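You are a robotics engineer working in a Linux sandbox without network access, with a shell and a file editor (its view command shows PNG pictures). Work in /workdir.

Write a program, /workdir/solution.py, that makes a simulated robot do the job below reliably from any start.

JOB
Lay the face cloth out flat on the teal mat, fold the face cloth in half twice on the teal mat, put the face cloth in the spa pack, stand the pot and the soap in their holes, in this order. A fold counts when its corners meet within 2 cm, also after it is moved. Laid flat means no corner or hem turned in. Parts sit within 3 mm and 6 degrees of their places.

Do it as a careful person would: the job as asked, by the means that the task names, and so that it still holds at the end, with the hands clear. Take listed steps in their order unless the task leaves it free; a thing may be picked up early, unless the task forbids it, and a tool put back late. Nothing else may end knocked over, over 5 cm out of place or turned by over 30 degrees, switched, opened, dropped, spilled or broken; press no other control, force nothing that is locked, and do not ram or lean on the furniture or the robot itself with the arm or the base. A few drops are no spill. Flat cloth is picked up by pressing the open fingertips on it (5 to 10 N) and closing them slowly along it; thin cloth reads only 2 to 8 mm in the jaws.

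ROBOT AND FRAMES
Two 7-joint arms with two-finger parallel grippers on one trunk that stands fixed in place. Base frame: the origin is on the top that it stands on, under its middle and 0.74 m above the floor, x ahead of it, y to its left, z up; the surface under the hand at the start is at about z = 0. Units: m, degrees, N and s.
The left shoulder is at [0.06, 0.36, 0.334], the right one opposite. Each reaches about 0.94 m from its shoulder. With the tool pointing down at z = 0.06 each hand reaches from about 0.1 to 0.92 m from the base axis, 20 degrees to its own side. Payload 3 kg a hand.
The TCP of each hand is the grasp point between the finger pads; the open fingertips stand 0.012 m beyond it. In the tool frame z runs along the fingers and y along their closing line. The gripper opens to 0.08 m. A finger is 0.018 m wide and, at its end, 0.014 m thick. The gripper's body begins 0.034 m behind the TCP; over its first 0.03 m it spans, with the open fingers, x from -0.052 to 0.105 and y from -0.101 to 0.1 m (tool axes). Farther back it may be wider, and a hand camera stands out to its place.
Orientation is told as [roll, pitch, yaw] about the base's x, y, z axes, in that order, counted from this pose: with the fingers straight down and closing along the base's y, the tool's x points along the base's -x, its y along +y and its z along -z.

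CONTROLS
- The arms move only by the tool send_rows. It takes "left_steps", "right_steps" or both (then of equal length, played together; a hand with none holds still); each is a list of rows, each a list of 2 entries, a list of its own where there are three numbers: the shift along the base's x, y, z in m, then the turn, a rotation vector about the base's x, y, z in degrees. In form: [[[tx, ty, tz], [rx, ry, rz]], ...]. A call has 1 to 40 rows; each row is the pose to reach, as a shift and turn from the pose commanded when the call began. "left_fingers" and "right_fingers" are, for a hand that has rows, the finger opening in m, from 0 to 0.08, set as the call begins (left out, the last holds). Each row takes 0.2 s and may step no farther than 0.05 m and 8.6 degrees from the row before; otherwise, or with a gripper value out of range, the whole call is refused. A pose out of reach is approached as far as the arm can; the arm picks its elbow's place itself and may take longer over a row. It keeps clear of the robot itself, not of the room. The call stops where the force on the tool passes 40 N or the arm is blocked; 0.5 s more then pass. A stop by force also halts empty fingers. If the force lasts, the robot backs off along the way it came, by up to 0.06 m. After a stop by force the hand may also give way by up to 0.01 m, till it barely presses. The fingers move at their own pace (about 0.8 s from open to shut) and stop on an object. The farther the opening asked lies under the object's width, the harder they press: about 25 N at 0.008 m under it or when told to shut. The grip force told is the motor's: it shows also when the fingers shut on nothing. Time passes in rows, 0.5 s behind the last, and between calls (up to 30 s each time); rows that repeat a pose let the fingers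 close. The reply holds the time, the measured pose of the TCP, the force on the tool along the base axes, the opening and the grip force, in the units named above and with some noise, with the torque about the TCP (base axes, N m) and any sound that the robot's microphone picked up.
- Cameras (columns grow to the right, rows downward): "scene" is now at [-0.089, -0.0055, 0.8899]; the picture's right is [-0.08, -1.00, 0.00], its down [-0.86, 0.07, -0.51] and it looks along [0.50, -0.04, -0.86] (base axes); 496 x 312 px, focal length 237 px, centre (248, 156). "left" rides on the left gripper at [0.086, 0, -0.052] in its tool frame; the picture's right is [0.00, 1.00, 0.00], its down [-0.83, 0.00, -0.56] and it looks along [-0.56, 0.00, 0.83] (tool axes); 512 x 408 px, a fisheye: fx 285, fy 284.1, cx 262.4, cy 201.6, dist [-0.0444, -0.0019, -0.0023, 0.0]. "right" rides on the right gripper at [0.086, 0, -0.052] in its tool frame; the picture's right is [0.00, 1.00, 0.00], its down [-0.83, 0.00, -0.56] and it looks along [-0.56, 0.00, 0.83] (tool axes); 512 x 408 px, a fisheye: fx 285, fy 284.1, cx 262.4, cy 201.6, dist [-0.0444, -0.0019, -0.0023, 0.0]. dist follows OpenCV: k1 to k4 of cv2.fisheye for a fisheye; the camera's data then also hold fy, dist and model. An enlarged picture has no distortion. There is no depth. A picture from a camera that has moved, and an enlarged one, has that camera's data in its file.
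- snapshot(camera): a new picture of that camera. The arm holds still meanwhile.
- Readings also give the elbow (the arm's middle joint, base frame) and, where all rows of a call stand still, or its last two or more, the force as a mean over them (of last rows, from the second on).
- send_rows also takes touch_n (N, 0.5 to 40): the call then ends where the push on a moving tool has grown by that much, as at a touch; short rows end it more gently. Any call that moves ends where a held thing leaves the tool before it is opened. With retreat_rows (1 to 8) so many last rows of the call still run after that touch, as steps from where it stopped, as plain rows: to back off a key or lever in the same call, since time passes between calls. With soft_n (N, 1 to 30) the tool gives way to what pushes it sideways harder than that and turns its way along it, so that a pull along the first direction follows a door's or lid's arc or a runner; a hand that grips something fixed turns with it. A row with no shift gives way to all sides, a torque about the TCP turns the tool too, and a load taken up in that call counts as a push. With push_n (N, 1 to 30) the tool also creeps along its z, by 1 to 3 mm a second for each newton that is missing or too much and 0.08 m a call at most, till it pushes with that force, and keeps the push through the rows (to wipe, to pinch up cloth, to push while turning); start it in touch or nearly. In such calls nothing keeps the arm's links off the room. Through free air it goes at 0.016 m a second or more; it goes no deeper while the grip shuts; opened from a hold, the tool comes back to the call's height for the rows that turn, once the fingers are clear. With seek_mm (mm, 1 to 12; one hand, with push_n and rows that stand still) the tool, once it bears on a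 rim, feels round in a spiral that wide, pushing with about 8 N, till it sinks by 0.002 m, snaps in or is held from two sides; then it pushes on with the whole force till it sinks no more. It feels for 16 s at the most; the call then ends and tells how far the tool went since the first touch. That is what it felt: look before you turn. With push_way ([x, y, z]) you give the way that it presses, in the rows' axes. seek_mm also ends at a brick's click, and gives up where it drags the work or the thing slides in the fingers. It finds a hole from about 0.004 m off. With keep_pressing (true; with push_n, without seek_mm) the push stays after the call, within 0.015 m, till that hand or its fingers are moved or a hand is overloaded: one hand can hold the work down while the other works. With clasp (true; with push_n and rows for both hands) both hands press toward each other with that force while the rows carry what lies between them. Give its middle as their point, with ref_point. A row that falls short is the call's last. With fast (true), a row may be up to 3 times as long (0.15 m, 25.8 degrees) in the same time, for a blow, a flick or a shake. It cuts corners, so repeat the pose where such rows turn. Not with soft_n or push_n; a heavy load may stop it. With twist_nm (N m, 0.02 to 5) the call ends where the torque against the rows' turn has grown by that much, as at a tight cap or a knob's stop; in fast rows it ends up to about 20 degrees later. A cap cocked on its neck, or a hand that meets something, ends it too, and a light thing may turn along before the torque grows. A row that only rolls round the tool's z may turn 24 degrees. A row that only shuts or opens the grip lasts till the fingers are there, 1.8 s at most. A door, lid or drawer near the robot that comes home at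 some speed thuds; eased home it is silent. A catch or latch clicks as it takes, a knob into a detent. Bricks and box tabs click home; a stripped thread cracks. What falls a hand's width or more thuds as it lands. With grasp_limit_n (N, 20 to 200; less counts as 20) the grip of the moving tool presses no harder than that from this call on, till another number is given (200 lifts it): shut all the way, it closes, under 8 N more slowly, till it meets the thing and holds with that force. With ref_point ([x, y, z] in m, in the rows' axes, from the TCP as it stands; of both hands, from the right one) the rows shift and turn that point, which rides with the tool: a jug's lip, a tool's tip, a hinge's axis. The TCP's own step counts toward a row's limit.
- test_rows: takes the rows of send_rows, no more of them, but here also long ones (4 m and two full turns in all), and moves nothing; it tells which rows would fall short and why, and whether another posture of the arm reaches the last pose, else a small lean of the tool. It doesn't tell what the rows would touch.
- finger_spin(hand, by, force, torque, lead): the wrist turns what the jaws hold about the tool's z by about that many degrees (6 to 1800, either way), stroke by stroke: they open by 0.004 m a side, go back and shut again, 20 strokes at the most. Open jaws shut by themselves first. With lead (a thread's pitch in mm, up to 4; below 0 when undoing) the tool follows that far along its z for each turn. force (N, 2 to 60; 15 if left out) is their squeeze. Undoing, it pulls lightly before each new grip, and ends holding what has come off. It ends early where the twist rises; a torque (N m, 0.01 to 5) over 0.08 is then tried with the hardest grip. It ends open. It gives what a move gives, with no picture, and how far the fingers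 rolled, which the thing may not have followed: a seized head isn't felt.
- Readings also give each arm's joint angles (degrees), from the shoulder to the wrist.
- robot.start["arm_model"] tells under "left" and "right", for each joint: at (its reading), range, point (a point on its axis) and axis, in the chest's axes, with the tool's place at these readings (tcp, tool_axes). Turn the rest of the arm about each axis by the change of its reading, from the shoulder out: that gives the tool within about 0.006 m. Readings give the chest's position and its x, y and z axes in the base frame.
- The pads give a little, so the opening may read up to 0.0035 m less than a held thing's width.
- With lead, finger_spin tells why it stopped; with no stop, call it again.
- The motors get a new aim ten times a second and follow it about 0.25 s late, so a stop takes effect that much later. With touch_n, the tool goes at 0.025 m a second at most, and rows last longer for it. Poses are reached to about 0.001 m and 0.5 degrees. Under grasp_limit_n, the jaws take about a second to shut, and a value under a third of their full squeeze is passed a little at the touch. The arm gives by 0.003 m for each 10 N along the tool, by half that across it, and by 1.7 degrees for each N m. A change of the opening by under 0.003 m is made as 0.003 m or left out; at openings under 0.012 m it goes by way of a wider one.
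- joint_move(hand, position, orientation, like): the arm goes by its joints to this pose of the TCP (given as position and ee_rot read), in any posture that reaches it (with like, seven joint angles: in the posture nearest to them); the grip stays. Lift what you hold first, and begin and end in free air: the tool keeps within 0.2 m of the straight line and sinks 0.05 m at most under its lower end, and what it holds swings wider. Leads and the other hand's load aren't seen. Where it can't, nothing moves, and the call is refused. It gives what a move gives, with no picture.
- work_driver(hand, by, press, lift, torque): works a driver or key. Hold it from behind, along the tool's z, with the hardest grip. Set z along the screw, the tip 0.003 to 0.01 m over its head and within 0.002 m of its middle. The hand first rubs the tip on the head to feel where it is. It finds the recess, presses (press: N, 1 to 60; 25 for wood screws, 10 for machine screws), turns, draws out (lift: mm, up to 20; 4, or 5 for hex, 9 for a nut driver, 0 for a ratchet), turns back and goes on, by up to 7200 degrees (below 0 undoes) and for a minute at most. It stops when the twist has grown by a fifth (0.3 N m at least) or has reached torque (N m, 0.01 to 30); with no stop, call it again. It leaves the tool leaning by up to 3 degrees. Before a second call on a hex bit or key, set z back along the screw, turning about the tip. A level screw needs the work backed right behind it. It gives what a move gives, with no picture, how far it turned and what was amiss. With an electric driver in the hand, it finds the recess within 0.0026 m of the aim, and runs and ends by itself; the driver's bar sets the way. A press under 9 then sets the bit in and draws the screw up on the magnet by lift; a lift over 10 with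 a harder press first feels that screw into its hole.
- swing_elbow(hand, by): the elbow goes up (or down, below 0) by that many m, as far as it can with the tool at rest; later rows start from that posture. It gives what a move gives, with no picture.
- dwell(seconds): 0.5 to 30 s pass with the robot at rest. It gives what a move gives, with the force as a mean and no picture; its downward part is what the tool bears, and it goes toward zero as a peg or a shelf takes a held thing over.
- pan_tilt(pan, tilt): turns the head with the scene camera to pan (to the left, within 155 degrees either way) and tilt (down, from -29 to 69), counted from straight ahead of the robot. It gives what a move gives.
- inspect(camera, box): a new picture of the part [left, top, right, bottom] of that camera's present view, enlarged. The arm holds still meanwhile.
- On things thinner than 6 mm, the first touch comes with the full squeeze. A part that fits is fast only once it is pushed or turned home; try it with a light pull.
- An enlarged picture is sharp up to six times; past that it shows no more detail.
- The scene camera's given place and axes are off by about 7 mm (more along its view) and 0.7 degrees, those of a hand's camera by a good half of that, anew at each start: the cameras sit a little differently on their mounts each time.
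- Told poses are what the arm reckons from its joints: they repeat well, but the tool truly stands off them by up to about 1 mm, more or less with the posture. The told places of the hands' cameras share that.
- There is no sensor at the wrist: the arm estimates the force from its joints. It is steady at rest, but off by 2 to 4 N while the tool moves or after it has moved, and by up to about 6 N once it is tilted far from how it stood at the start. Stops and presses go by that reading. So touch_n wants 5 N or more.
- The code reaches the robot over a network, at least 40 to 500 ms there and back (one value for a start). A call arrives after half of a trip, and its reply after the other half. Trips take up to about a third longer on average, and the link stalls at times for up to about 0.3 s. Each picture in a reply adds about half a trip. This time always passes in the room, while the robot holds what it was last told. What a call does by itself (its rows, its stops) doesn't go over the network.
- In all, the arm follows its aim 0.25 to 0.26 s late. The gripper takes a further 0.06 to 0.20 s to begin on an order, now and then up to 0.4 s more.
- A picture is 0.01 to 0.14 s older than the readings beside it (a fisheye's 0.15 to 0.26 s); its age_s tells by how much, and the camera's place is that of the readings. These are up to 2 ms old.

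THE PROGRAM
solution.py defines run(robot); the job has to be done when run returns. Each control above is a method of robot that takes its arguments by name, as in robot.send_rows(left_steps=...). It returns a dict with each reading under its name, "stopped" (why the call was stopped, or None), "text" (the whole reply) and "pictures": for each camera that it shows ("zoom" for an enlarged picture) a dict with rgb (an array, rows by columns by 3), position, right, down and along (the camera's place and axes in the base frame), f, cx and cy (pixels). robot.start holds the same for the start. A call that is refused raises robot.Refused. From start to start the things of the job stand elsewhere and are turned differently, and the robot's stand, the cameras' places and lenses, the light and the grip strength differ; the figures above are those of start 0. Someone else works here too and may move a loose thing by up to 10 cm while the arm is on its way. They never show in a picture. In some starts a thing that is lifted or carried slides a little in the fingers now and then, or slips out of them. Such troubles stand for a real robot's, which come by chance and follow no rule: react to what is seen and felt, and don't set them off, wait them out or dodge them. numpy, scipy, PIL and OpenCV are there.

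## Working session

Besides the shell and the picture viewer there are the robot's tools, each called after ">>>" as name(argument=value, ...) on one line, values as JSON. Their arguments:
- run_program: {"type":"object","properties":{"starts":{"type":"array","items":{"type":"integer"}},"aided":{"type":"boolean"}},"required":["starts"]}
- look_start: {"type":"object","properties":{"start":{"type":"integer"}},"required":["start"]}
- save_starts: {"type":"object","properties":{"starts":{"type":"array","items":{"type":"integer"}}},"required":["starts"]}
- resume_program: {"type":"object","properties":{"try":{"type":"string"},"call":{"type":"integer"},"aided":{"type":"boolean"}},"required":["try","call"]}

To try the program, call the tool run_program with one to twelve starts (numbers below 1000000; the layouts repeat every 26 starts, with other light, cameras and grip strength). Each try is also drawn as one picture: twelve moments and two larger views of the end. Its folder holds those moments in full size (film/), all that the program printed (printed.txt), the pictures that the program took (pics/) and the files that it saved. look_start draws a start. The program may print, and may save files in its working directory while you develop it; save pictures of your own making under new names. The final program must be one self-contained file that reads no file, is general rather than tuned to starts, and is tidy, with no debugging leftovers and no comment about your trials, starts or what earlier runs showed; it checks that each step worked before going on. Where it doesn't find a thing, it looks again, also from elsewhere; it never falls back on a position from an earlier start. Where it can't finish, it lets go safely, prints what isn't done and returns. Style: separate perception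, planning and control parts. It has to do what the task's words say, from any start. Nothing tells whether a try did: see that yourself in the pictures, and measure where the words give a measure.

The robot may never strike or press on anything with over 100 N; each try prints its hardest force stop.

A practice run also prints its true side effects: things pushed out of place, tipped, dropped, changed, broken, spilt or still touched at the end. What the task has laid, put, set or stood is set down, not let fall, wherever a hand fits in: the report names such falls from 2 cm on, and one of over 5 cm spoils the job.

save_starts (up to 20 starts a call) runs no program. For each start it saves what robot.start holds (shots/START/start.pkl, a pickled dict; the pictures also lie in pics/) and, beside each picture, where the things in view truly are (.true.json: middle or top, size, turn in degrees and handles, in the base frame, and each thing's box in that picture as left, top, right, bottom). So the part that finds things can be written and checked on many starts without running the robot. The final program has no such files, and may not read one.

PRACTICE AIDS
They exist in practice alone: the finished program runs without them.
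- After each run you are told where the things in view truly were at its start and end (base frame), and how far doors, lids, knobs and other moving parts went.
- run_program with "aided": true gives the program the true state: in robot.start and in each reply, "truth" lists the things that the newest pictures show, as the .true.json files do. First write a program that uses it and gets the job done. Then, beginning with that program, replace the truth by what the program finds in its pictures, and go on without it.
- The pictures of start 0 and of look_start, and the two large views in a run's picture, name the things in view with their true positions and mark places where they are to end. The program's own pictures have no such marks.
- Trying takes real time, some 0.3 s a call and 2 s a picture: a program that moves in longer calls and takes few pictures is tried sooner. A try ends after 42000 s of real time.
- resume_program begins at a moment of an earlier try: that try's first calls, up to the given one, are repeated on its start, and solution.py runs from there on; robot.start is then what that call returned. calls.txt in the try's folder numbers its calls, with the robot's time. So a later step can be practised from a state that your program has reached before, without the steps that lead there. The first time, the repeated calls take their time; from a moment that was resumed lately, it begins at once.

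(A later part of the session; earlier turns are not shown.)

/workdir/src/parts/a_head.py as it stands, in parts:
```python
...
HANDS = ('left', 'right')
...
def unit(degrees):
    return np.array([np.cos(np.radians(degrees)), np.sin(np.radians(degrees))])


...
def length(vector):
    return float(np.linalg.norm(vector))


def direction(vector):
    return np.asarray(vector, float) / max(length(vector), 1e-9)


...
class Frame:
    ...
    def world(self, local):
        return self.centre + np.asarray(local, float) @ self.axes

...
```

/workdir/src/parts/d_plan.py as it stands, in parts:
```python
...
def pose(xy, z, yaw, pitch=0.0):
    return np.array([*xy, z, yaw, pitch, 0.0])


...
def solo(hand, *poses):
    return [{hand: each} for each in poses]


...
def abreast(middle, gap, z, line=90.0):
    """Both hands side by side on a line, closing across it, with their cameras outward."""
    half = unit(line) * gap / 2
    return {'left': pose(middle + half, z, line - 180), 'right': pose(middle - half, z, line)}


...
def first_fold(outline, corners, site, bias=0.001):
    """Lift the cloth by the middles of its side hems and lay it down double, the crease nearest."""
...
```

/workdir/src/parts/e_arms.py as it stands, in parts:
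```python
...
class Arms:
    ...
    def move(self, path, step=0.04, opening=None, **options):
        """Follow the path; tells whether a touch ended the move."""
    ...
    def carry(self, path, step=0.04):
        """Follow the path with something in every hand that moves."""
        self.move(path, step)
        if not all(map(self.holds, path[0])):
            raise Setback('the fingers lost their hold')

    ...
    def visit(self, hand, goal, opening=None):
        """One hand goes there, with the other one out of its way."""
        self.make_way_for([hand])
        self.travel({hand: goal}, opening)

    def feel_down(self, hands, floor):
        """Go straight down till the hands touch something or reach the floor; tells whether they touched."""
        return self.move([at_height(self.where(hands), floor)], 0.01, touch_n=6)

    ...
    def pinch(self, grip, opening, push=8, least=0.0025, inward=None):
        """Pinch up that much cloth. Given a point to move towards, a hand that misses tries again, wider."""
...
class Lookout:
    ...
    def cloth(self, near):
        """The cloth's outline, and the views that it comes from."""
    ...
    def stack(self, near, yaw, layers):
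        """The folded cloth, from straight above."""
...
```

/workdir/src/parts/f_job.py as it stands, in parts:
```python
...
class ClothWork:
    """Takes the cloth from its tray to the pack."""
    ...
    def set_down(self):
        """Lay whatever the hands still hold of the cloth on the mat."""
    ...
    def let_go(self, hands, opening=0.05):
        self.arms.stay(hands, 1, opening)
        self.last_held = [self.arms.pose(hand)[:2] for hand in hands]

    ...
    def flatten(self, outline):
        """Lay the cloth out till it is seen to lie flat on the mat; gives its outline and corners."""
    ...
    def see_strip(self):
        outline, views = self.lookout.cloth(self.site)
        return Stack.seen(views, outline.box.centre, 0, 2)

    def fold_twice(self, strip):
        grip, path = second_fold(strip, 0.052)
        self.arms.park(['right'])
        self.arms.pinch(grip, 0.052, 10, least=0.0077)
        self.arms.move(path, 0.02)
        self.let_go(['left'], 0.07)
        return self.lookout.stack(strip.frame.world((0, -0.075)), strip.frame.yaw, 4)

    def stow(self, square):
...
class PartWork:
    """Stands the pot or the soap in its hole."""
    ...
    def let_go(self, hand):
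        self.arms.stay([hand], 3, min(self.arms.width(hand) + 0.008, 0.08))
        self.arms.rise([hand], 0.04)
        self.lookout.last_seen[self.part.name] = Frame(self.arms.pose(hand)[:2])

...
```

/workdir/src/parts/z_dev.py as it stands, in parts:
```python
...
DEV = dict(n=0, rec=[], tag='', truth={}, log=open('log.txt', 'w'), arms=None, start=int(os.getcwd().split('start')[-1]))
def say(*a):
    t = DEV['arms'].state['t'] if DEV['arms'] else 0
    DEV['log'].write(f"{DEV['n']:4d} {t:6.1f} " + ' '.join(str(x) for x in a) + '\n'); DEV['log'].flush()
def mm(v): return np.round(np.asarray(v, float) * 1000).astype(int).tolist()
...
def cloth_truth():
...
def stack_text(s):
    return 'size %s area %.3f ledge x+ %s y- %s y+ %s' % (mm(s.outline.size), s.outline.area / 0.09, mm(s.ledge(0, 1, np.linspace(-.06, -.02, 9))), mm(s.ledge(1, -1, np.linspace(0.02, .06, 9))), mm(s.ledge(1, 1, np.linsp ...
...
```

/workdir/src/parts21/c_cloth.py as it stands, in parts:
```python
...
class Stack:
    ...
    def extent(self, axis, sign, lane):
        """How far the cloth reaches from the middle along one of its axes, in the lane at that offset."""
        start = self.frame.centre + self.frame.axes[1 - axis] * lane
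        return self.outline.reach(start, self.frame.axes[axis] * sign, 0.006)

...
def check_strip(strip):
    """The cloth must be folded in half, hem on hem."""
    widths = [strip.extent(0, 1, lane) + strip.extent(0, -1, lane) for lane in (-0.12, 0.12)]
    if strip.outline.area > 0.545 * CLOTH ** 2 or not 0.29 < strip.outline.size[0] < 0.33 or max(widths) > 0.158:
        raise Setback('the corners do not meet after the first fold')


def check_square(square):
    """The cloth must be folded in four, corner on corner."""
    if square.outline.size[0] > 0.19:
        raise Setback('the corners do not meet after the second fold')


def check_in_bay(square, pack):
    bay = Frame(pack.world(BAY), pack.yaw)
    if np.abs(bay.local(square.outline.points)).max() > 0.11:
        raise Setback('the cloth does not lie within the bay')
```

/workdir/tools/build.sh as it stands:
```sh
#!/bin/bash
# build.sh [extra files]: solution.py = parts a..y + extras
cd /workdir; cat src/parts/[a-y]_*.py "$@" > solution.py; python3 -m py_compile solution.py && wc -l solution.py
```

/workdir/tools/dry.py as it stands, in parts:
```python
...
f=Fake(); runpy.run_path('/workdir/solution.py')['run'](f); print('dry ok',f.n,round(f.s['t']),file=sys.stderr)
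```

```bash
cd /workdir; tools/build.sh src/parts/z_dev.py; (time python3 tools/dry.py 0) 2>&1 | tail -8; grep -E "SETBACK|ERROR|DEVERR|RES|Not done" /tmp/dry_start0/log.txt | cut -c1-170 | head -30
```

```text
1680 solution.py
dry ok 172 244

real	0m19.327s
user	0m18.211s
sys	0m1.396s
  72   99.5 RES flat 
  83  114.1 RES fold1 size [304, 147] area 0.493 ledge x+ 0 y- 0 y+ 0 w [146, 146] 
  96  130.5 RES fold2 size [160, 154] area 0.272 ledge x+ 0 y- 0 y+ 0 
 117  153.6 RES stow size [159, 154] area 0.267 ledge x+ 0 y- 0 y+ 0 off [0, 0] 
 117  153.6 SETBACK the pot does not sit in its hole
 161  185.5 RES seated pot True  None
 161  185.5 SETBACK the soap does not sit in its hole
 197  215.2 RES seated soap True  None
```

```bash
cd /workdir; for s in 1 2 3 4; do FAIL=0.25 SEED=$s timeout 250 python3 tools/dry.py $s 2>&1 | tail -4; grep -E "ERROR|DEVERR" -A12 /tmp/dry_start$s/log.txt | cut -c1-170 | head -30; done
```

```text
dry ok 357 455
Not done: lay out, fold and stow the cloth (the fingers caught too little of the cloth)
Not done: stand the pot in its hole (the pot has moved)
dry ok 271 358
dry ok 361 462
Not done: lay out, fold and stow the cloth (the fingers caught too little of the cloth)
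Not done: stand the soap in its hole (the held thing left the tool)
dry ok 284 375
Not done: stand the pot in its hole (the pot has moved)
```

```bash
cd /workdir; cat > src/x22.py <<'EOF'


# ---- experiment 22 ----
ClothWork.LAYS, PartWork.TRIES = 7, 4
def tilted(way, angle):
    return {h: p + np.array([0, 0, 0, 0, 0, angle if h == 'left' else -angle]) for h, p in way.items()}
def x_fold_once(self, outline, corners, tilt):
    DEV['tag'] = 'fold_once'
    grip, lift, lay = first_fold(outline, corners, self.site)
    if tilt:
        gap, crease = length((grip['left'] - grip['right'])[:2]), self.site - X * 0.06
        lift[-1] = tilted(lift[-1], tilt)
        lay = [tilted(abreast(crease + X * a, gap, z), t) for a, z, t in ((0.16, 0.15, tilt), (0.11, 0.108, tilt), (0.03, 0.041, 8), (0, 0.026, 0))]
    self.arms.pinch(grip, 0.04)
    say('VAR tilt', tilt)
    self.arms.carry(lift, 0.03)
    self.arms.move(lay, 0.025)
    self.let_go(HANDS)
    return self.see_strip()
def x_jog(self, sq, kind, size=0.143):
    DEV['tag'] = 'jog'; f, arms = sq.frame, self.arms
    xp, xm = sq.extent(0, 1, -0.05), sq.extent(0, -1, -0.05)
    ym, yp = sq.extent(1, -1, 0.05), sq.extent(1, 1, 0.05)
    if kind == 'y':
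        a, b, yaw, opening = (xp - 0.043, -ym - 0.02), (xp - 0.043, yp - size - 0.009), -90, 0.04
    elif kind == 'x':
        a, b, yaw, opening = (xp + 0.02, -ym + 0.043), (size - xm + 0.009, -ym + 0.043), 0, 0.04
    else:
        tip, out = np.array([size - xm, yp - size]), unit(-45)
        b = tip + out * (0.009 - 0.012); a = b + out * 0.035; yaw, opening = -45, 0.024
    a, b = f.world(a), f.world(b)
    arms.visit('left', pose(a, 0.05, f.yaw + yaw), opening)
    if not arms.feel_down(['left'], 0.0145):
        arms.move(solo('left', pose(b, 0.0145, f.yaw + yaw), pose(b + direction(a - b) * 0.015, 0.0145, f.yaw + yaw)), 0.005)
    else: say('jog touched', mm(arms.pose('left')[:3]))
    sq = self.lookout.stack(f.centre, f.yaw, 4)
    say('RES jog', kind, stack_text(sq), cloth_truth())
    return sq
def x_carry_out(self):
    s = DEV['start']
    for turn in range(3):
        if turn and self.arms.state['t'] > 480: break
        try:
            flat = self.flatten(self.lookout.cloth(self.site)[0] if turn else None)
            strip = x_fold_once(self, *flat, (0, 35, 55)[(s + turn) % 3])
            check_strip(strip)
            square = self.fold_twice(strip)
            check_square(square)
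            for kind in ('y', 'xy', 'v', '')[(s // 3 + turn) % 4]:
                square = x_jog(self, square, kind)
            stowed = self.stow(square)
            check_square(stowed)
            check_in_bay(stowed, self.pack)
        except Setback as setback:
            self.set_down()
ClothWork.carry_out = x_carry_out
EOF
tools/build.sh src/parts/z_dev.py src/x22.py; for s in 0 4 7; do timeout 180 python3 tools/dry.py $s 2>&1 | tail -4; grep -E "SETBACK|ERROR|DEVERR|RES|VAR" /tmp/dry_start$s/log.txt | cut -c1-150 | head -30; done
```

```text
1736 solution.py
dry ok 334 489
  72   99.5 RES flat 
  76  105.3 VAR tilt 0
  83  114.1 RES fold1 size [304, 147] area 0.493 ledge x+ 0 y- 0 y+ 0 w [146, 146] 
  96  130.5 RES fold2 size [160, 154] area 0.272 ledge x+ 0 y- 0 y+ 0 
 103  142.7 RES jog y size [160, 155] area 0.272 ledge x+ 0 y- 0 y+ 0 
 124  165.8 RES stow size [159, 154] area 0.267 ledge x+ 0 y- 0 y+ 0 off [0, 0] 
 158  211.4 RES flat 
 162  217.2 VAR tilt 35
 169  226.2 RES fold1 size [304, 147] area 0.493 ledge x+ 0 y- 0 y+ 0 w [146, 146] 
 182  242.6 RES fold2 size [160, 154] area 0.272 ledge x+ 0 y- 0 y+ 0 
 189  250.2 RES jog x size [160, 155] area 0.272 ledge x+ 0 y- 0 y+ 0 
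 196  262.4 RES jog y size [160, 155] area 0.272 ledge x+ 0 y- 0 y+ 0 
 217  285.5 RES stow size [159, 154] area 0.267 ledge x+ 0 y- 0 y+ 0 off [0, 0] 
 251  332.9 RES flat 
 255  338.7 VAR tilt 55
 262  348.5 RES fold1 size [304, 147] area 0.493 ledge x+ 0 y- 0 y+ 0 w [146, 146] 
 275  364.9 RES fold2 size [160, 154] area 0.272 ledge x+ 0 y- 0 y+ 0 
 282  374.9 RES jog v size [160, 155] area 0.272 ledge x+ 0 y- 0 y+ 0 
 303  398.0 RES stow size [159, 154] area 0.267 ledge x+ 0 y- 0 y+ 0 off [0, 0] 
 303  398.0 SETBACK the pot does not sit in its hole
 347  429.9 RES seated pot True  None
 347  429.9 SETBACK the soap does not sit in its hole
 383  459.6 RES seated soap True  None
dry ok 328 471
  72   97.9 RES flat 
  76  103.7 VAR tilt 35
  83  112.7 RES fold1 size [304, 147] area 0.493 ledge x+ 0 y- 0 y+ 0 w [146, 146] 
  96  129.1 RES fold2 size [160, 154] area 0.271 ledge x+ 0 y- 0 y+ 0 
 103  136.7 RES jog x size [160, 155] area 0.272 ledge x+ 0 y- 0 y+ 0 
 110  148.9 RES jog y size [160, 154] area 0.272 ledge x+ 0 y- 0 y+ 0 
 131  171.8 RES stow size [159, 154] area 0.266 ledge x+ 0 y- 0 y+ 0 off [0, 0] 
 165  217.4 RES flat 
 169  223.2 VAR tilt 55
 176  233.0 RES fold1 size [304, 147] area 0.493 ledge x+ 0 y- 0 y+ 0 w [146, 146] 
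 189  249.4 RES fold2 size [160, 154] area 0.271 ledge x+ 0 y- 0 y+ 0 
 196  259.4 RES jog v size [160, 155] area 0.272 ledge x+ 0 y- 0 y+ 0 
 217  282.3 RES stow size [159, 154] area 0.266 ledge x+ 0 y- 0 y+ 0 off [0, 0] 
 251  329.9 RES flat 
 255  335.7 VAR tilt 0
 262  344.5 RES fold1 size [304, 147] area 0.493 ledge x+ 0 y- 0 y+ 0 w [146, 146] 
 275  360.9 RES fold2 size [160, 154] area 0.271 ledge x+ 0 y- 0 y+ 0 
 296  383.8 RES stow size [159, 154] area 0.266 ledge x+ 0 y- 0 y+ 0 off [0, 0] 
 296  383.8 SETBACK the pot does not sit in its hole
 340  415.9 RES seated pot True  None
 340  415.9 SETBACK the soap does not sit in its hole
 376  443.2 RES seated soap True  None
dry ok 322 468
  72  101.5 RES flat 
  76  107.3 VAR tilt 35
  83  116.3 RES fold1 size [304, 147] area 0.492 ledge x+ 0 y- 0 y+ 0 w [146, 146] 
  96  132.7 RES fold2 size [160, 155] area 0.273 ledge x+ 0 y- 0 y+ 0 
 103  142.7 RES jog v size [160, 154] area 0.271 ledge x+ 0 y- 0 y+ 0 
 124  165.6 RES stow size [159, 153] area 0.266 ledge x+ 0 y- 0 y+ 0 off [0, 0] 
 158  211.2 RES flat 
 162  217.0 VAR tilt 55
 169  226.8 RES fold1 size [304, 147] area 0.492 ledge x+ 0 y- 0 y+ 0 w [146, 146] 
 182  243.2 RES fold2 size [160, 155] area 0.273 ledge x+ 0 y- 0 y+ 0 
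 203  266.1 RES stow size [159, 153] area 0.266 ledge x+ 0 y- 0 y+ 0 off [0, 0] 
 237  313.5 RES flat 
 241  319.3 VAR tilt 0
 248  328.1 RES fold1 size [304, 147] area 0.492 ledge x+ 0 y- 0 y+ 0 w [146, 146] 
 261  344.5 RES fold2 size [160, 155] area 0.273 ledge x+ 0 y- 0 y+ 0 
 268  356.7 RES jog y size [160, 154] area 0.271 ledge x+ 0 y- 0 y+ 0 
 289  379.6 RES stow size [159, 153] area 0.266 ledge x+ 0 y- 0 y+ 0 off [0, 0] 
 289  379.6 SETBACK the pot does not sit in its hole
 333  411.3 RES seated pot True  None
 333  411.3 SETBACK the soap does not sit in its hole
 369  439.4 RES seated soap True  None
```

>>> run_program(starts=[0,1,2,3,4,5,6,7,8,9,10,12], aided=true)

```text
start 0: the program ran to its end; ended at 567 s after 333 calls; force stops 0; side effects: none; picture: runs/022_start0/film.png
truly, at the start (base frame, m): face cloth middle [0.298, -0.378, 0.018], its own corners [[0.174, -0.421, 0.016], [0.349, -0.494, 0.007], [0.415, -0.358, 0.007], [0.242, -0.256, 0.011]], 40% lying open; teal mat top [0.5, -0.11, 0.0], turned 90.0 degrees; spa pack top [0.576, 0.206, 0.004], turned 85.0 degrees; spa pack middle [0.579, 0.244, 0.018], turned 85.0 degrees; night cream pot middle [0.403, 0.186, 0.016], turned 102.0 degrees; boxed soap middle [0.375, 0.302, 0.014], turned 14.0 degrees; face cloth tray middle [0.3, -0.377, 0.02], turned 67.0 degrees
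truly, at the end (base frame, m): face cloth middle [0.648, -0.099, 0.017], its own corners [[0.731, -0.182, 0.013], [0.716, -0.037, 0.007], [0.743, -0.041, 0.003], [0.754, -0.168, 0.012]], 30% lying open; teal mat top [0.5, -0.11, 0.0], turned 90.0 degrees; spa pack top [0.575, 0.205, 0.004], turned 86.0 degrees; spa pack middle [0.578, 0.243, 0.018], turned 86.0 degrees; night cream pot middle [0.638, 0.342, 0.024], turned 101.0 degrees; boxed soap middle [0.551, 0.348, 0.022], turned 86.0 degrees; face cloth tray middle [0.302, -0.379, 0.02], turned 68.0 degrees

start 1: the program ran to its end; ended at 626 s after 338 calls; force stops 0; side effects: none; picture: runs/022_start1/film.png
truly, at the start (base frame, m): face cloth middle [0.292, -0.282, 0.018], its own corners [[0.208, -0.384, 0.016], [0.396, -0.355, 0.007], [0.381, -0.204, 0.007], [0.181, -0.207, 0.011]], 40% lying open; teal mat top [0.5, -0.01, 0.0], turned 90.0 degrees; spa pack top [0.567, 0.307, 0.004], turned 90.0 degrees; spa pack middle [0.567, 0.345, 0.018], turned 90.0 degrees; night cream pot middle [0.375, 0.287, 0.016], turned 88.0 degrees; boxed soap middle [0.387, 0.362, 0.014], turned 117.0 degrees
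truly, at the end (base frame, m): face cloth middle [0.449, -0.031, 0.005], its own corners [[0.366, 0.176, 0.003], [0.439, -0.103, 0.008], [0.491, -0.223, 0.004], [0.634, 0.039, 0.003]], 85% lying open; teal mat top [0.5, -0.01, 0.0], turned 90.0 degrees; spa pack top [0.567, 0.308, 0.004], turned 91.0 degrees; spa pack middle [0.566, 0.346, 0.018], turned 91.0 degrees; night cream pot middle [0.618, 0.449, 0.024], turned 89.0 degrees; boxed soap middle [0.531, 0.449, 0.022], turned 91.0 degrees; face cloth tray middle [0.297, -0.3, 0.02], turned 100.0 degrees

start 2: the program ran to its end; ended at 755 s after 458 calls; force stops 0; side effects: none; picture: runs/022_start2/film.png
truly, at the start (base frame, m): face cloth middle [0.415, -0.277, 0.018], its own corners [[0.288, -0.312, 0.016], [0.457, -0.397, 0.007], [0.533, -0.265, 0.007], [0.367, -0.152, 0.011]], 40% lying open; teal mat top [0.5, -0.06, 0.0], turned 90.0 degrees; spa pack top [0.545, 0.489, 0.004], turned -81.0 degrees; spa pack middle [0.551, 0.451, 0.018], turned -81.0 degrees; night cream pot middle [0.418, 0.243, 0.016], turned 101.0 degrees; boxed soap middle [0.347, 0.32, 0.014], turned -52.0 degrees; face cloth tray middle [0.416, -0.276, 0.02], turned 64.0 degrees
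truly, at the end (base frame, m): face cloth middle [0.555, -0.059, 0.005], its own corners [[0.445, -0.176, 0.004], [0.411, 0.078, 0.003], [0.595, 0.092, 0.009], [0.592, -0.207, 0.011]], 76% lying open; teal mat top [0.5, -0.06, 0.0], turned 90.0 degrees; spa pack top [0.545, 0.489, 0.004], turned -81.0 degrees; spa pack middle [0.551, 0.451, 0.018], turned -81.0 degrees; night cream pot middle [0.517, 0.341, 0.024], turned 102.0 degrees; boxed soap middle [0.603, 0.355, 0.022], turned -80.0 degrees; face cloth tray middle [0.423, -0.274, 0.02], turned 64.0 degrees

start 3: the program ran to its end; ended at 1014 s after 493 calls; force stops 0; side effects: none; picture: runs/022_start3/film.png
truly, at the start (base frame, m): face cloth middle [0.413, -0.248, 0.018], its own corners [[0.392, -0.378, 0.016], [0.54, -0.259, 0.007], [0.452, -0.136, 0.007], [0.28, -0.239, 0.011]], 40% lying open; teal mat top [0.5, -0.01, 0.0], turned 90.0 degrees; spa pack top [0.577, 0.305, 0.004], turned 87.0 degrees; spa pack middle [0.579, 0.343, 0.018], turned 87.0 degrees; night cream pot middle [0.401, 0.279, 0.016], turned 80.0 degrees; boxed soap middle [0.37, 0.351, 0.014], turned 114.0 degrees; face cloth tray middle [0.413, -0.246, 0.02], turned 129.0 degrees
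truly, at the end (base frame, m): face cloth middle [0.604, 0.276, 0.023], its own corners [[0.673, 0.228, 0.007], [0.664, 0.274, 0.007], [0.658, 0.199, 0.026], [0.659, 0.184, 0.01]], 25% lying open; teal mat top [0.5, -0.01, 0.0], turned 90.0 degrees; spa pack top [0.613, 0.289, 0.004], turned 77.0 degrees; spa pack middle [0.622, 0.326, 0.018], turned 77.0 degrees; night cream pot middle [0.695, 0.414, 0.024], turned 72.0 degrees; boxed soap middle [0.512, 0.465, 0.034], turned 87.0 degrees; face cloth tray middle [0.409, -0.251, 0.02], turned 129.0 degrees
Not done: stand the soap in its hole (the soap has moved)

start 4: the program ran to its end; ended at 794 s after 433 calls; force stops 0; side effects: none; picture: runs/022_start4/film.png
truly, at the start (base frame, m): face cloth middle [0.322, -0.268, 0.018], its own corners [[0.191, -0.284, 0.016], [0.346, -0.393, 0.007], [0.441, -0.274, 0.007], [0.294, -0.138, 0.011]], 40% lying open; teal mat top [0.5, -0.01, 0.0], turned 90.0 degrees; spa pack top [0.575, 0.305, 0.004], turned 89.0 degrees; spa pack middle [0.576, 0.343, 0.018], turned 89.0 degrees; night cream pot middle [0.41, 0.258, 0.016], turned 104.0 degrees; boxed soap middle [0.379, 0.374, 0.014], turned -87.0 degrees; face cloth tray middle [0.324, -0.268, 0.02], turned 55.0 degrees
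truly, at the end (base frame, m): face cloth middle [0.579, 0.297, 0.025], its own corners [[0.635, 0.221, 0.007], [0.632, 0.218, 0.018], [0.638, 0.23, 0.042], [0.642, 0.257, 0.007]], 23% lying open; teal mat top [0.5, -0.01, 0.0], turned 90.0 degrees; spa pack top [0.577, 0.304, 0.004], turned 89.0 degrees; spa pack middle [0.578, 0.342, 0.018], turned 89.0 degrees; night cream pot middle [0.632, 0.445, 0.024], turned -80.0 degrees; boxed soap middle [0.546, 0.447, 0.022], turned -91.0 degrees; face cloth tray middle [0.33, -0.267, 0.02], turned 56.0 degrees

start 5: the program ran to its end; ended at 844 s after 490 calls; force stops 0; side effects: none; picture: runs/022_start5/film.png
truly, at the start (base frame, m): face cloth middle [0.379, -0.3, 0.018], its own corners [[0.293, -0.4, 0.016], [0.481, -0.376, 0.007], [0.471, -0.225, 0.007], [0.27, -0.223, 0.011]], 39% lying open; teal mat top [0.5, -0.01, 0.0], turned 90.0 degrees; spa pack top [0.577, 0.413, 0.004], turned -99.0 degrees; spa pack middle [0.571, 0.375, 0.018], turned -99.0 degrees; night cream pot middle [0.387, 0.277, 0.016], turned 86.0 degrees; boxed soap middle [0.338, 0.359, 0.014], turned -166.0 degrees; face cloth tray middle [0.38, -0.299, 0.02], turned 97.0 degrees
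truly, at the end (base frame, m): face cloth middle [0.577, 0.41, 0.022], its own corners [[0.636, 0.32, 0.008], [0.636, 0.347, 0.04], [0.621, 0.376, 0.006], [0.634, 0.334, 0.007]], 24% lying open; teal mat top [0.5, -0.01, 0.0], turned 90.0 degrees; spa pack top [0.577, 0.413, 0.004], turned -99.0 degrees; spa pack middle [0.572, 0.375, 0.018], turned -99.0 degrees; night cream pot middle [0.505, 0.281, 0.024], turned 87.0 degrees; boxed soap middle [0.59, 0.269, 0.022], turned -99.0 degrees; face cloth tray middle [0.38, -0.299, 0.02], turned 97.0 degrees

start 6: the program ran to its end; ended at 709 s after 372 calls; force stops 0; side effects: none; picture: runs/022_start6/film.png
truly, at the start (base frame, m): face cloth middle [0.28, -0.318, 0.018], its own corners [[0.19, -0.414, 0.016], [0.379, -0.398, 0.007], [0.375, -0.247, 0.007], [0.175, -0.237, 0.011]], 40% lying open; teal mat top [0.5, -0.01, 0.0], turned 90.0 degrees; spa pack top [0.559, 0.308, 0.004], turned 80.0 degrees; spa pack middle [0.565, 0.345, 0.018], turned 80.0 degrees; night cream pot middle [0.371, 0.248, 0.016], turned 94.0 degrees; boxed soap middle [0.33, 0.356, 0.014], turned 54.0 degrees; face cloth tray middle [0.281, -0.317, 0.02], turned 95.0 degrees
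truly, at the end (base frame, m): face cloth middle [0.557, 0.297, 0.02], its own corners [[0.613, 0.206, 0.01], [0.608, 0.229, 0.03], [0.617, 0.265, 0.007], [0.616, 0.223, 0.007]], 24% lying open; teal mat top [0.5, -0.01, 0.0], turned 90.0 degrees; spa pack top [0.56, 0.306, 0.004], turned 80.0 degrees; spa pack middle [0.566, 0.344, 0.018], turned 80.0 degrees; night cream pot middle [0.634, 0.437, 0.024], turned 93.0 degrees; boxed soap middle [0.549, 0.451, 0.022], turned 81.0 degrees; face cloth tray middle [0.281, -0.315, 0.02], turned 95.0 degrees

start 7: the program ran to its end; ended at 797 s after 470 calls; force stops 0; side effects: none; picture: runs/022_start7/film.png
truly, at the start (base frame, m): face cloth middle [0.47, -0.232, 0.018], its own corners [[0.422, -0.355, 0.016], [0.591, -0.27, 0.007], [0.53, -0.131, 0.007], [0.341, -0.196, 0.011]], 40% lying open; teal mat top [0.5, -0.01, 0.0], turned 90.0 degrees; spa pack top [0.579, 0.299, 0.004], turned 91.0 degrees; spa pack middle [0.578, 0.337, 0.018], turned 91.0 degrees; night cream pot middle [0.414, 0.274, 0.016], turned 92.0 degrees; boxed soap middle [0.361, 0.355, 0.014], turned 111.0 degrees; face cloth tray middle [0.47, -0.231, 0.02], turned 117.0 degrees
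truly, at the end (base frame, m): face cloth middle [0.524, 0.277, 0.028], its own corners [[0.701, 0.236, 0.06], [0.457, 0.274, 0.036], [0.366, 0.255, 0.009], [0.485, 0.237, 0.008]], 31% lying open; teal mat top [0.5, -0.01, 0.0], turned 90.0 degrees; spa pack top [0.581, 0.301, 0.004], turned 91.0 degrees; spa pack middle [0.58, 0.339, 0.018], turned 91.0 degrees; night cream pot middle [0.414, 0.274, 0.016], turned 92.0 degrees; boxed soap middle [0.544, 0.441, 0.022], turned 91.0 degrees; face cloth tray middle [0.468, -0.231, 0.02], turned 117.0 degrees
Not done: stand the pot in its hole (a pose is out of reach)

start 8: the program ran to its end; ended at 736 s after 455 calls; force stops 0; side effects: none; picture: runs/022_start8/film.png
truly, at the start (base frame, m): face cloth middle [0.41, -0.317, 0.018], its own corners [[0.302, -0.393, 0.016], [0.49, -0.415, 0.007], [0.516, -0.266, 0.007], [0.322, -0.216, 0.011]], 40% lying open; teal mat top [0.5, -0.01, 0.0], turned 90.0 degrees; spa pack top [0.563, 0.307, 0.004], turned 88.0 degrees; spa pack middle [0.565, 0.345, 0.018], turned 88.0 degrees; night cream pot middle [0.408, 0.264, 0.016], turned 96.0 degrees; boxed soap middle [0.386, 0.364, 0.014], turned -144.0 degrees; face cloth tray middle [0.41, -0.316, 0.02], turned 83.0 degrees
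truly, at the end (base frame, m): face cloth middle [0.568, 0.301, 0.029], its own corners [[0.643, 0.294, 0.007], [0.629, 0.243, 0.007], [0.624, 0.217, 0.043], [0.634, 0.248, 0.047]], 22% lying open; teal mat top [0.5, -0.01, 0.0], turned 90.0 degrees; spa pack top [0.571, 0.305, 0.004], turned 87.0 degrees; spa pack middle [0.573, 0.343, 0.018], turned 87.0 degrees; night cream pot middle [0.63, 0.443, 0.024], turned -36.0 degrees; boxed soap middle [0.543, 0.446, 0.022], turned -93.0 degrees; face cloth tray middle [0.409, -0.316, 0.02], turned 84.0 degrees

start 9: the program ran to its end; ended at 790 s after 461 calls; force stops 0; side effects: none; picture: runs/022_start9/film.png
truly, at the start (base frame, m): face cloth middle [0.339, -0.248, 0.018], its own corners [[0.259, -0.352, 0.016], [0.445, -0.317, 0.007], [0.426, -0.167, 0.007], [0.226, -0.177, 0.011]], 40% lying open; teal mat top [0.5, -0.01, 0.0], turned 90.0 degrees; spa pack top [0.577, 0.302, 0.004], turned 93.0 degrees; spa pack middle [0.575, 0.34, 0.018], turned 93.0 degrees; night cream pot middle [0.405, 0.259, 0.016], turned 93.0 degrees; boxed soap middle [0.331, 0.392, 0.014], turned -48.0 degrees; face cloth tray middle [0.34, -0.246, 0.02], turned 101.0 degrees
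truly, at the end (base frame, m): face cloth middle [0.576, 0.301, 0.019], its own corners [[0.653, 0.253, 0.011], [0.635, 0.243, 0.007], [0.642, 0.235, 0.034], [0.64, 0.233, 0.01]], 25% lying open; teal mat top [0.5, -0.01, 0.0], turned 90.0 degrees; spa pack top [0.573, 0.302, 0.004], turned 94.0 degrees; spa pack middle [0.571, 0.34, 0.018], turned 94.0 degrees; night cream pot middle [0.617, 0.446, 0.024], turned 99.0 degrees; boxed soap middle [0.529, 0.441, 0.022], turned -87.0 degrees; face cloth tray middle [0.342, -0.244, 0.02], turned 100.0 degrees

start 10: the program ran to its end; ended at 766 s after 475 calls; force stops 0; side effects: none; picture: runs/022_start10/film.png
truly, at the start (base frame, m): face cloth middle [0.335, -0.284, 0.018], its own corners [[0.204, -0.298, 0.016], [0.357, -0.409, 0.007], [0.454, -0.292, 0.007], [0.309, -0.153, 0.011]], 40% lying open; teal mat top [0.5, -0.01, 0.0], turned 90.0 degrees; spa pack top [0.56, 0.305, 0.004], turned 86.0 degrees; spa pack middle [0.562, 0.343, 0.018], turned 86.0 degrees; night cream pot middle [0.395, 0.258, 0.016], turned 79.0 degrees; boxed soap middle [0.355, 0.358, 0.014], turned -21.0 degrees
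truly, at the end (base frame, m): face cloth middle [0.565, 0.299, 0.02], its own corners [[0.625, 0.212, 0.013], [0.621, 0.219, 0.012], [0.617, 0.228, 0.007], [0.628, 0.241, 0.035]], 25% lying open; teal mat top [0.5, -0.01, 0.0], turned 90.0 degrees; spa pack top [0.56, 0.305, 0.004], turned 86.0 degrees; spa pack middle [0.562, 0.343, 0.018], turned 86.0 degrees; night cream pot middle [0.622, 0.443, 0.024], turned 76.0 degrees; boxed soap middle [0.534, 0.449, 0.022], turned -95.0 degrees; face cloth tray middle [0.342, -0.284, 0.02], turned 56.0 degrees

start 12: the program ran to its end; ended at 849 s after 440 calls; force stops 1, the hardest at 40 N; side effects: none; picture: runs/022_start12/film.png
truly, at the start (base frame, m): face cloth middle [0.36, -0.246, 0.018], its own corners [[0.232, -0.279, 0.016], [0.4, -0.366, 0.007], [0.478, -0.236, 0.007], [0.314, -0.12, 0.011]], 40% lying open; teal mat top [0.5, -0.01, 0.0], turned 90.0 degrees; spa pack top [0.584, 0.301, 0.004], turned 94.0 degrees; spa pack middle [0.581, 0.339, 0.018], turned 94.0 degrees; night cream pot middle [0.381, 0.289, 0.016], turned 117.0 degrees; boxed soap middle [0.33, 0.363, 0.014], turned 68.0 degrees; face cloth tray middle [0.361, -0.245, 0.02], turned 63.0 degrees
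truly, at the end (base frame, m): face cloth middle [0.495, -0.01, 0.016], its own corners [[0.653, 0.015, 0.004], [0.655, 0.01, 0.01], [0.435, 0.008, 0.004], [0.425, 0.006, 0.003]], 31% lying open; teal mat top [0.5, -0.01, 0.0], turned 90.0 degrees; spa pack top [0.582, 0.302, 0.004], turned 94.0 degrees; spa pack middle [0.579, 0.34, 0.018], turned 94.0 degrees; night cream pot middle [0.624, 0.448, 0.024], turned 115.0 degrees; boxed soap middle [0.537, 0.44, 0.022], turned 94.0 degrees; face cloth tray middle [0.368, -0.249, 0.02], turned 63.0 degrees
```

```bash
cd /workdir; for s in 0 1 2 3 4 5; do echo "=== $s"; grep -E "RES|VAR|SETBACK|ERROR|DEVERR|jog touched|END" runs/022_start$s/log.txt | grep -v "does not sit" | sed -E 's/area [0-9.]+ //; s/TRUE open [0-9.]+ //' | cut -c1-190; done
```

```text
=== 0
  46   82.3 SETBACK stopped in row 2 (right hand): the arm was blocked; the commanded pose is now the measured one
 105  184.6 RES flat top 9 sides [298, 299, 301, 300] mid [499, -102]
 109  194.0 VAR tilt 0
 116  205.3 RES fold1 size [308, 163] ledge x+ 0 y- 0 y+ 4 w [147, 153] top 18 c0-c3 [-11, 4, 2] c1-c2 [-12, 1, -4]
 126  227.7 SETBACK a pose is out of reach
 129  237.5 SETBACK a pose is out of reach
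 140  258.5 SETBACK a pose is out of reach
 156  288.0 SETBACK a pose is out of reach
 164  301.5 SETBACK a pose is out of reach
 167  311.5 SETBACK a pose is out of reach
 174  323.0 SETBACK a pose is out of reach
 177  331.9 SETBACK a pose is out of reach
 221  390.9 RES seated pot True TRUE [640, 342] 101.0 tilt 0 foot 0.008 [-0.4 -0.6]
 245  422.0 SETBACK stopped in row 10 (left hand): the held thing left the tool; the commanded pose is now the measured one
 280  470.4 SETBACK the soap does not go into its hole
 320  531.8 RES seated soap True TRUE [551, 348] 86.0 tilt 0 foot 0.008 [-0.4 -1.7]
 333  567.2 END real 2782 s
=== 1
  76  151.4 RES flat top 7 sides [296, 292, 297, 299] mid [481, -8]
  80  162.2 VAR tilt 35
  87  173.4 RES fold1 size [312, 163] ledge x+ 0 y- 0 y+ 7 w [151, 151] top 19 c0-c3 [-12, 7, -3] c1-c2 [-13, 6, 0]
 100  198.1 RES fold2 size [162, 143] ledge x+ 0 y- 24 y+ 0 top 63 x [-3, -9, 4, 6] y [40, -34, -39, 34] z [29, 3, 3, 34] SPREAD 78
 107  212.3 RES jog y size [165, 140] ledge x+ 0 y- 23 y+ 0 top 63 x [-3, -9, 5, 6] y [40, -34, -39, 34] z [30, 3, 3, 35] SPREAD 78
 128  250.6 RES stow size [169, 137] ledge x+ 0 y- 24 y+ 0 off [3, -7] top 63 x [9, -24, -3, 17] y [37, -26, -45, 35] z [31, 7, 7, 46] SPREAD 83
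 189  372.5 SETBACK a pose is out of reach
 223  444.7 SETBACK the fingers lost their hold
 254  503.8 SETBACK the cloth does not lie flat
 299  568.6 RES seated pot True TRUE [619, 450] 88.0 tilt 0 foot 0.008 [ 0.7 -0.4]
 337  623.8 RES seated soap True TRUE [531, 449] 91.0 tilt 0 foot 0.008 [ 0.3 -2.8]
 338  626.2 END real 4033 s
=== 2
  74  130.4 RES flat top 7 sides [301, 294, 298, 302] mid [490, -53]
  78  139.2 VAR tilt 55
  85  151.0 RES fold1 size [310, 163] ledge x+ 0 y- 0 y+ 6 w [150, 151] top 17 c0-c3 [-10, 2, -3] c1-c2 [-10, 2, -3]
  98  172.3 RES fold2 size [162, 162] ledge x+ 0 y- 17 y+ 0 top 41 x [-2, -6, 5, 3] y [5, 5, 5, -16] z [21, 3, 6, 16] SPREAD 23
 105  186.0 RES jog y size [161, 158] ledge x+ 0 y- 14 y+ 0 top 41 x [-1, -6, 5, 1] y [5, 4, 5, -13] z [21, 3, 6, 10] SPREAD 17
 126  221.2 RES stow size [158, 154] ledge x+ 9 y- 0 y+ 0 off [4, -6] top 40 x [-1, -7, 5, 4] y [8, 0, 5, -12] z [23, 7, 8, 10] SPREAD 21
 176  309.2 RES flat top 10 sides [302, 302, 294, 295] mid [496, -44]
 180  318.7 VAR tilt 0
 187  329.4 RES fold1 size [311, 156] ledge x+ 6 y- 0 y+ 10 w [148, 149] top 17 c0-c3 [11, -9, 5] c1-c2 [10, -8, 1]
 200  350.3 RES fold2 size [156, 152] ledge x+ 0 y- 14 y+ 0 top 35 x [4, 3, -1, -8] y [-5, -5, 9, 2] z [7, 16, 21, 3] SPREAD 15
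 207  359.4 RES jog x size [157, 150] ledge x+ 0 y- 14 y+ 0 top 35 x [4, 4, 0, -7] y [-5, -5, 9, 1] z [7, 16, 20, 3] SPREAD 15
 214  372.9 RES jog y size [157, 150] ledge x+ 0 y- 11 y+ 0 top 34 x [3, 3, 1, -6] y [-4, -5, 9, 1] z [7, 15, 20, 3] SPREAD 14
 235  407.0 RES stow size [148, 143] ledge x+ 0 y- 0 y+ 0 off [3, -2] top 60 x [5, 4, -2, -6] y [5, -14, -5, 15] z [7, 15, 37, 7] SPREAD 31
 355  616.7 SETBACK the cloth does not lie flat
 409  680.1 RES seated pot True TRUE [517, 341] 102.0 tilt 0 foot 0.008 [0.  0.8]
 445  722.4 RES seated soap True TRUE [603, 355] -80.0 tilt 0 foot 0.008 [-0.3  0.3]
 458  754.8 END real 4938 s
=== 3
  90  213.2 RES flat top 8 sides [300, 296, 294, 300] mid [490, -10]
  94  225.1 VAR tilt 0
 101  238.2 RES fold1 size [307, 163] ledge x+ 0 y- 0 y+ 5 w [149, 150] top 18 c0-c3 [-11, 3, -2] c1-c2 [-14, 0, 0]
 114  267.3 RES fold2 size [161, 160] ledge x+ 13 y- 16 y+ 0 top 41 x [-2, -8, 5, 4] y [4, 5, 7, -16] z [20, 3, 4, 10] SPREAD 24
 121  280.3 RES jog x size [161, 160] ledge x+ 13 y- 18 y+ 0 top 41 x [0, -8, 5, 4] y [4, 5, 7, -16] z [20, 3, 4, 9] SPREAD 24
 128  298.0 RES jog y size [161, 156] ledge x+ 12 y- 14 y+ 0 top 41 x [0, -8, 5, 4] y [4, 4, 6, -13] z [20, 3, 4, 5] SPREAD 21
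 149  341.3 RES stow size [160, 149] ledge x+ 12 y- 14 y+ 0 off [-2, -11] top 42 x [1, -8, 4, 4] y [7, 2, 1, -11] z [36, 7, 13, 20] SPREAD 18
 184  427.9 SETBACK a pose is out of reach
 245  565.5 RES flat top 8 sides [297, 290, 302, 300] mid [514, -2]
 249  577.4 VAR tilt 35
 256  590.3 RES fold1 size [315, 151] ledge x+ 0 y- 0 y+ 6 w [142, 147] top 30 c0-c3 [1, -303, -1] c1-c2 [-5, -302, 0]
 269  618.4 RES fold2 size [158, 149] ledge x+ 0 y- 20 y+ 0 top 53 x [5, -12, -1, 9] y [-30, -22, 33, 19] z [4, 3, 34, 41] SPREAD 63
 276  633.7 RES jog v size [157, 146] ledge x+ 0 y- 18 y+ 0 top 53 x [3, -11, 0, 10] y [-27, -23, 32, 18] z [4, 3, 34, 40] SPREAD 59
 297  676.7 RES stow size [151, 146] ledge x+ 4 y- 9 y+ 0 off [-8, -19] top 45 x [9, -9, -1, 2] y [9, 52, -22, -37] z [7, 7, 26, 10] SPREAD 90
 324  718.7 SETBACK the pot has moved
 350  763.1 SETBACK a pose is out of reach
 392  841.8 RES seated pot True TRUE [636, 444] 84.0 tilt 0 foot 0.008 [ 0.5 -0. ]
 416  881.9 SETBACK stopped in row 11 (left hand): the held thing left the tool; the commanded pose is now the measured one
 442  916.3 SETBACK the soap has moved
 461  942.6 SETBACK the soap has moved
 480  970.0 SETBACK the soap has moved
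 493 1013.3 END real 5594 s
=== 4
  85  163.9 RES flat top 7 sides [297, 302, 298, 298] mid [508, -1]
  89  174.2 VAR tilt 35
  96  185.7 RES fold1 size [307, 165] ledge x+ 0 y- 0 y+ 7 w [149, 153] top 18 c0-c3 [-7, 4, -5] c1-c2 [-11, 3, -1]
 109  210.6 RES fold2 size [163, 161] ledge x+ 9 y- 19 y+ 0 top 40 x [0, -6, 5, 3] y [6, 6, 6, -16] z [21, 3, 3, 7] SPREAD 24
 116  221.9 RES jog x size [162, 162] ledge x+ 7 y- 20 y+ 0 top 40 x [1, -7, 4, 2] y [6, 5, 6, -16] z [22, 3, 3, 7] SPREAD 23
 123  237.7 RES jog y size [161, 158] ledge x+ 9 y- 16 y+ 0 top 39 x [1, -8, 4, 2] y [6, 4, 5, -14] z [21, 3, 3, 3] SPREAD 21
 144  274.6 RES stow size [162, 148] ledge x+ 10 y- 13 y+ 0 off [5, -10] top 38 x [1, -8, 5, 2] y [6, 3, 6, -15] z [27, 7, 7, 7] SPREAD 21
 216  419.8 SETBACK the fingers lost their hold
 252  489.9 RES flat top 8 sides [297, 300, 299, 298] mid [496, 8]
 256  499.7 VAR tilt 55
 263  512.0 RES fold1 size [305, 158] ledge x+ 0 y- 0 y+ 7 w [145, 147] top 32 c0-c3 [4, -5, 4] c1-c2 [6, -3, 4]
 276  535.6 RES fold2 size [157, 152] ledge x+ 0 y- 15 y+ 0 top 31 x [2, 0, -2, -2] y [-6, -5, 12, -1] z [7, 18, 22, 3] SPREAD 18
 283  548.7 RES jog v size [158, 150] ledge x+ 0 y- 13 y+ 0 top 31 x [3, -1, 1, -1] y [-5, -4, 10, -1] z [8, 14, 23, 3] SPREAD 15
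 304  584.7 RES stow size [158, 142] ledge x+ 0 y- 6 y+ 0 off [-1, -8] top 58 x [-2, -5, 1, 5] y [-11, -14, -2, 26] z [7, 18, 42, 7] SPREAD 41
 336  626.1 SETBACK stopped in row 20 (left hand): the held thing left the tool; the commanded pose is now the measured one
 382  698.3 RES seated pot True TRUE [632, 446] -80.0 tilt 0 foot 0.008 [ 0.7 -2.6]
 420  756.7 RES seated soap True TRUE [545, 447] -91.0 tilt 0 foot 0.008 [ 1.1 -2.2]
 433  793.9 END real 4747 s
=== 5
  80  133.0 RES flat top 9 sides [290, 298, 302, 301] mid [490, 13]
  84  142.5 VAR tilt 55
  91  154.6 RES fold1 size [304, 161] ledge x+ 0 y- 0 y+ 4 w [149, 145] top 29 c0-c3 [-8, 3, -4] c1-c2 [-10, 1, -1]
 104  178.4 RES fold2 size [165, 141] ledge x+ 0 y- 22 y+ 0 top 67 x [0, -6, 4, 1] y [37, -40, -38, 40] z [32, 3, 4, 38] SPREAD 80
 111  188.2 RES jog x size [166, 161] ledge x+ 9 y- 19 y+ 0 top 51 x [2, -6, 5, 0] y [4, 10, 12, -24] z [17, 3, 5, 3] SPREAD 36
 118  202.8 RES jog y size [167, 160] ledge x+ 11 y- 18 y+ 0 top 50 x [3, -6, 5, -1] y [3, 9, 11, -23] z [19, 3, 5, 3] SPREAD 35
 139  239.8 RES stow size [159, 156] ledge x+ 7 y- 18 y+ 0 off [-3, -4] top 41 x [7, -9, 6, -4] y [9, -5, 17, -21] z [25, 7, 8, 7] SPREAD 39
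 206  365.4 RES flat top 8 sides [299, 298, 295, 300] mid [511, -8]
 210  375.0 VAR tilt 0
 217  386.2 RES fold1 size [307, 155] ledge x+ 0 y- 8 y+ 0 w [150, 150] top 19 c0-c3 [12, 6, 6] c1-c2 [10, 6, 4]
 230  410.3 RES fold2 size [160, 152] ledge x+ 6 y- 25 y+ 0 top 35 x [3, 4, -5, -4] y [-13, 2, -3, 13] z [16, 7, 3, 24] SPREAD 27
 237  422.7 RES jog v size [158, 151] ledge x+ 4 y- 25 y+ 0 top 35 x [3, 4, -5, -1] y [-12, 3, -3, 11] z [6, 3, 3, 24] SPREAD 23
 258  459.9 RES stow size [154, 149] ledge x+ 0 y- 22 y+ 0 off [-3, -3] top 57 x [2, 2, -16, 10] y [-11, -1, -1, 14] z [8, 7, 7, 38] SPREAD 30
 305  549.5 SETBACK the fingers lost their hold
 364  660.4 RES flat top 9 sides [303, 297, 299, 297] mid [492, 9]
 368  670.2 VAR tilt 35
 375  681.7 RES fold1 size [310, 151] ledge x+ 5 y- 7 y+ 0 w [137, 141] top 32 c0-c3 [-1, 303, -11] c1-c2 [-4, 302, 0]
 388  704.6 RES fold2 size [165, 147] ledge x+ 6 y- 30 y+ 0 top 57 x [5, -3, -6, 4] y [-16, 16, -4, 4] z [18, 24, 3, 11] SPREAD 33
 409  740.3 RES stow size [154, 150] ledge x+ 5 y- 20 y+ 0 off [-4, -5] top 63 x [4, 4, -11, 2] y [-25, 3, 32, -10] z [8, 40, 6, 7] SPREAD 59
 453  790.4 RES seated pot True TRUE [505, 281] 87.0 tilt 0 foot 0.008 [-0.1  1.1]
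 489  840.6 RES seated soap True TRUE [590, 269] -99.0 tilt 0 foot 0.008 [-1.4 -1.6]
 490  844.2 END real 5707 s
```

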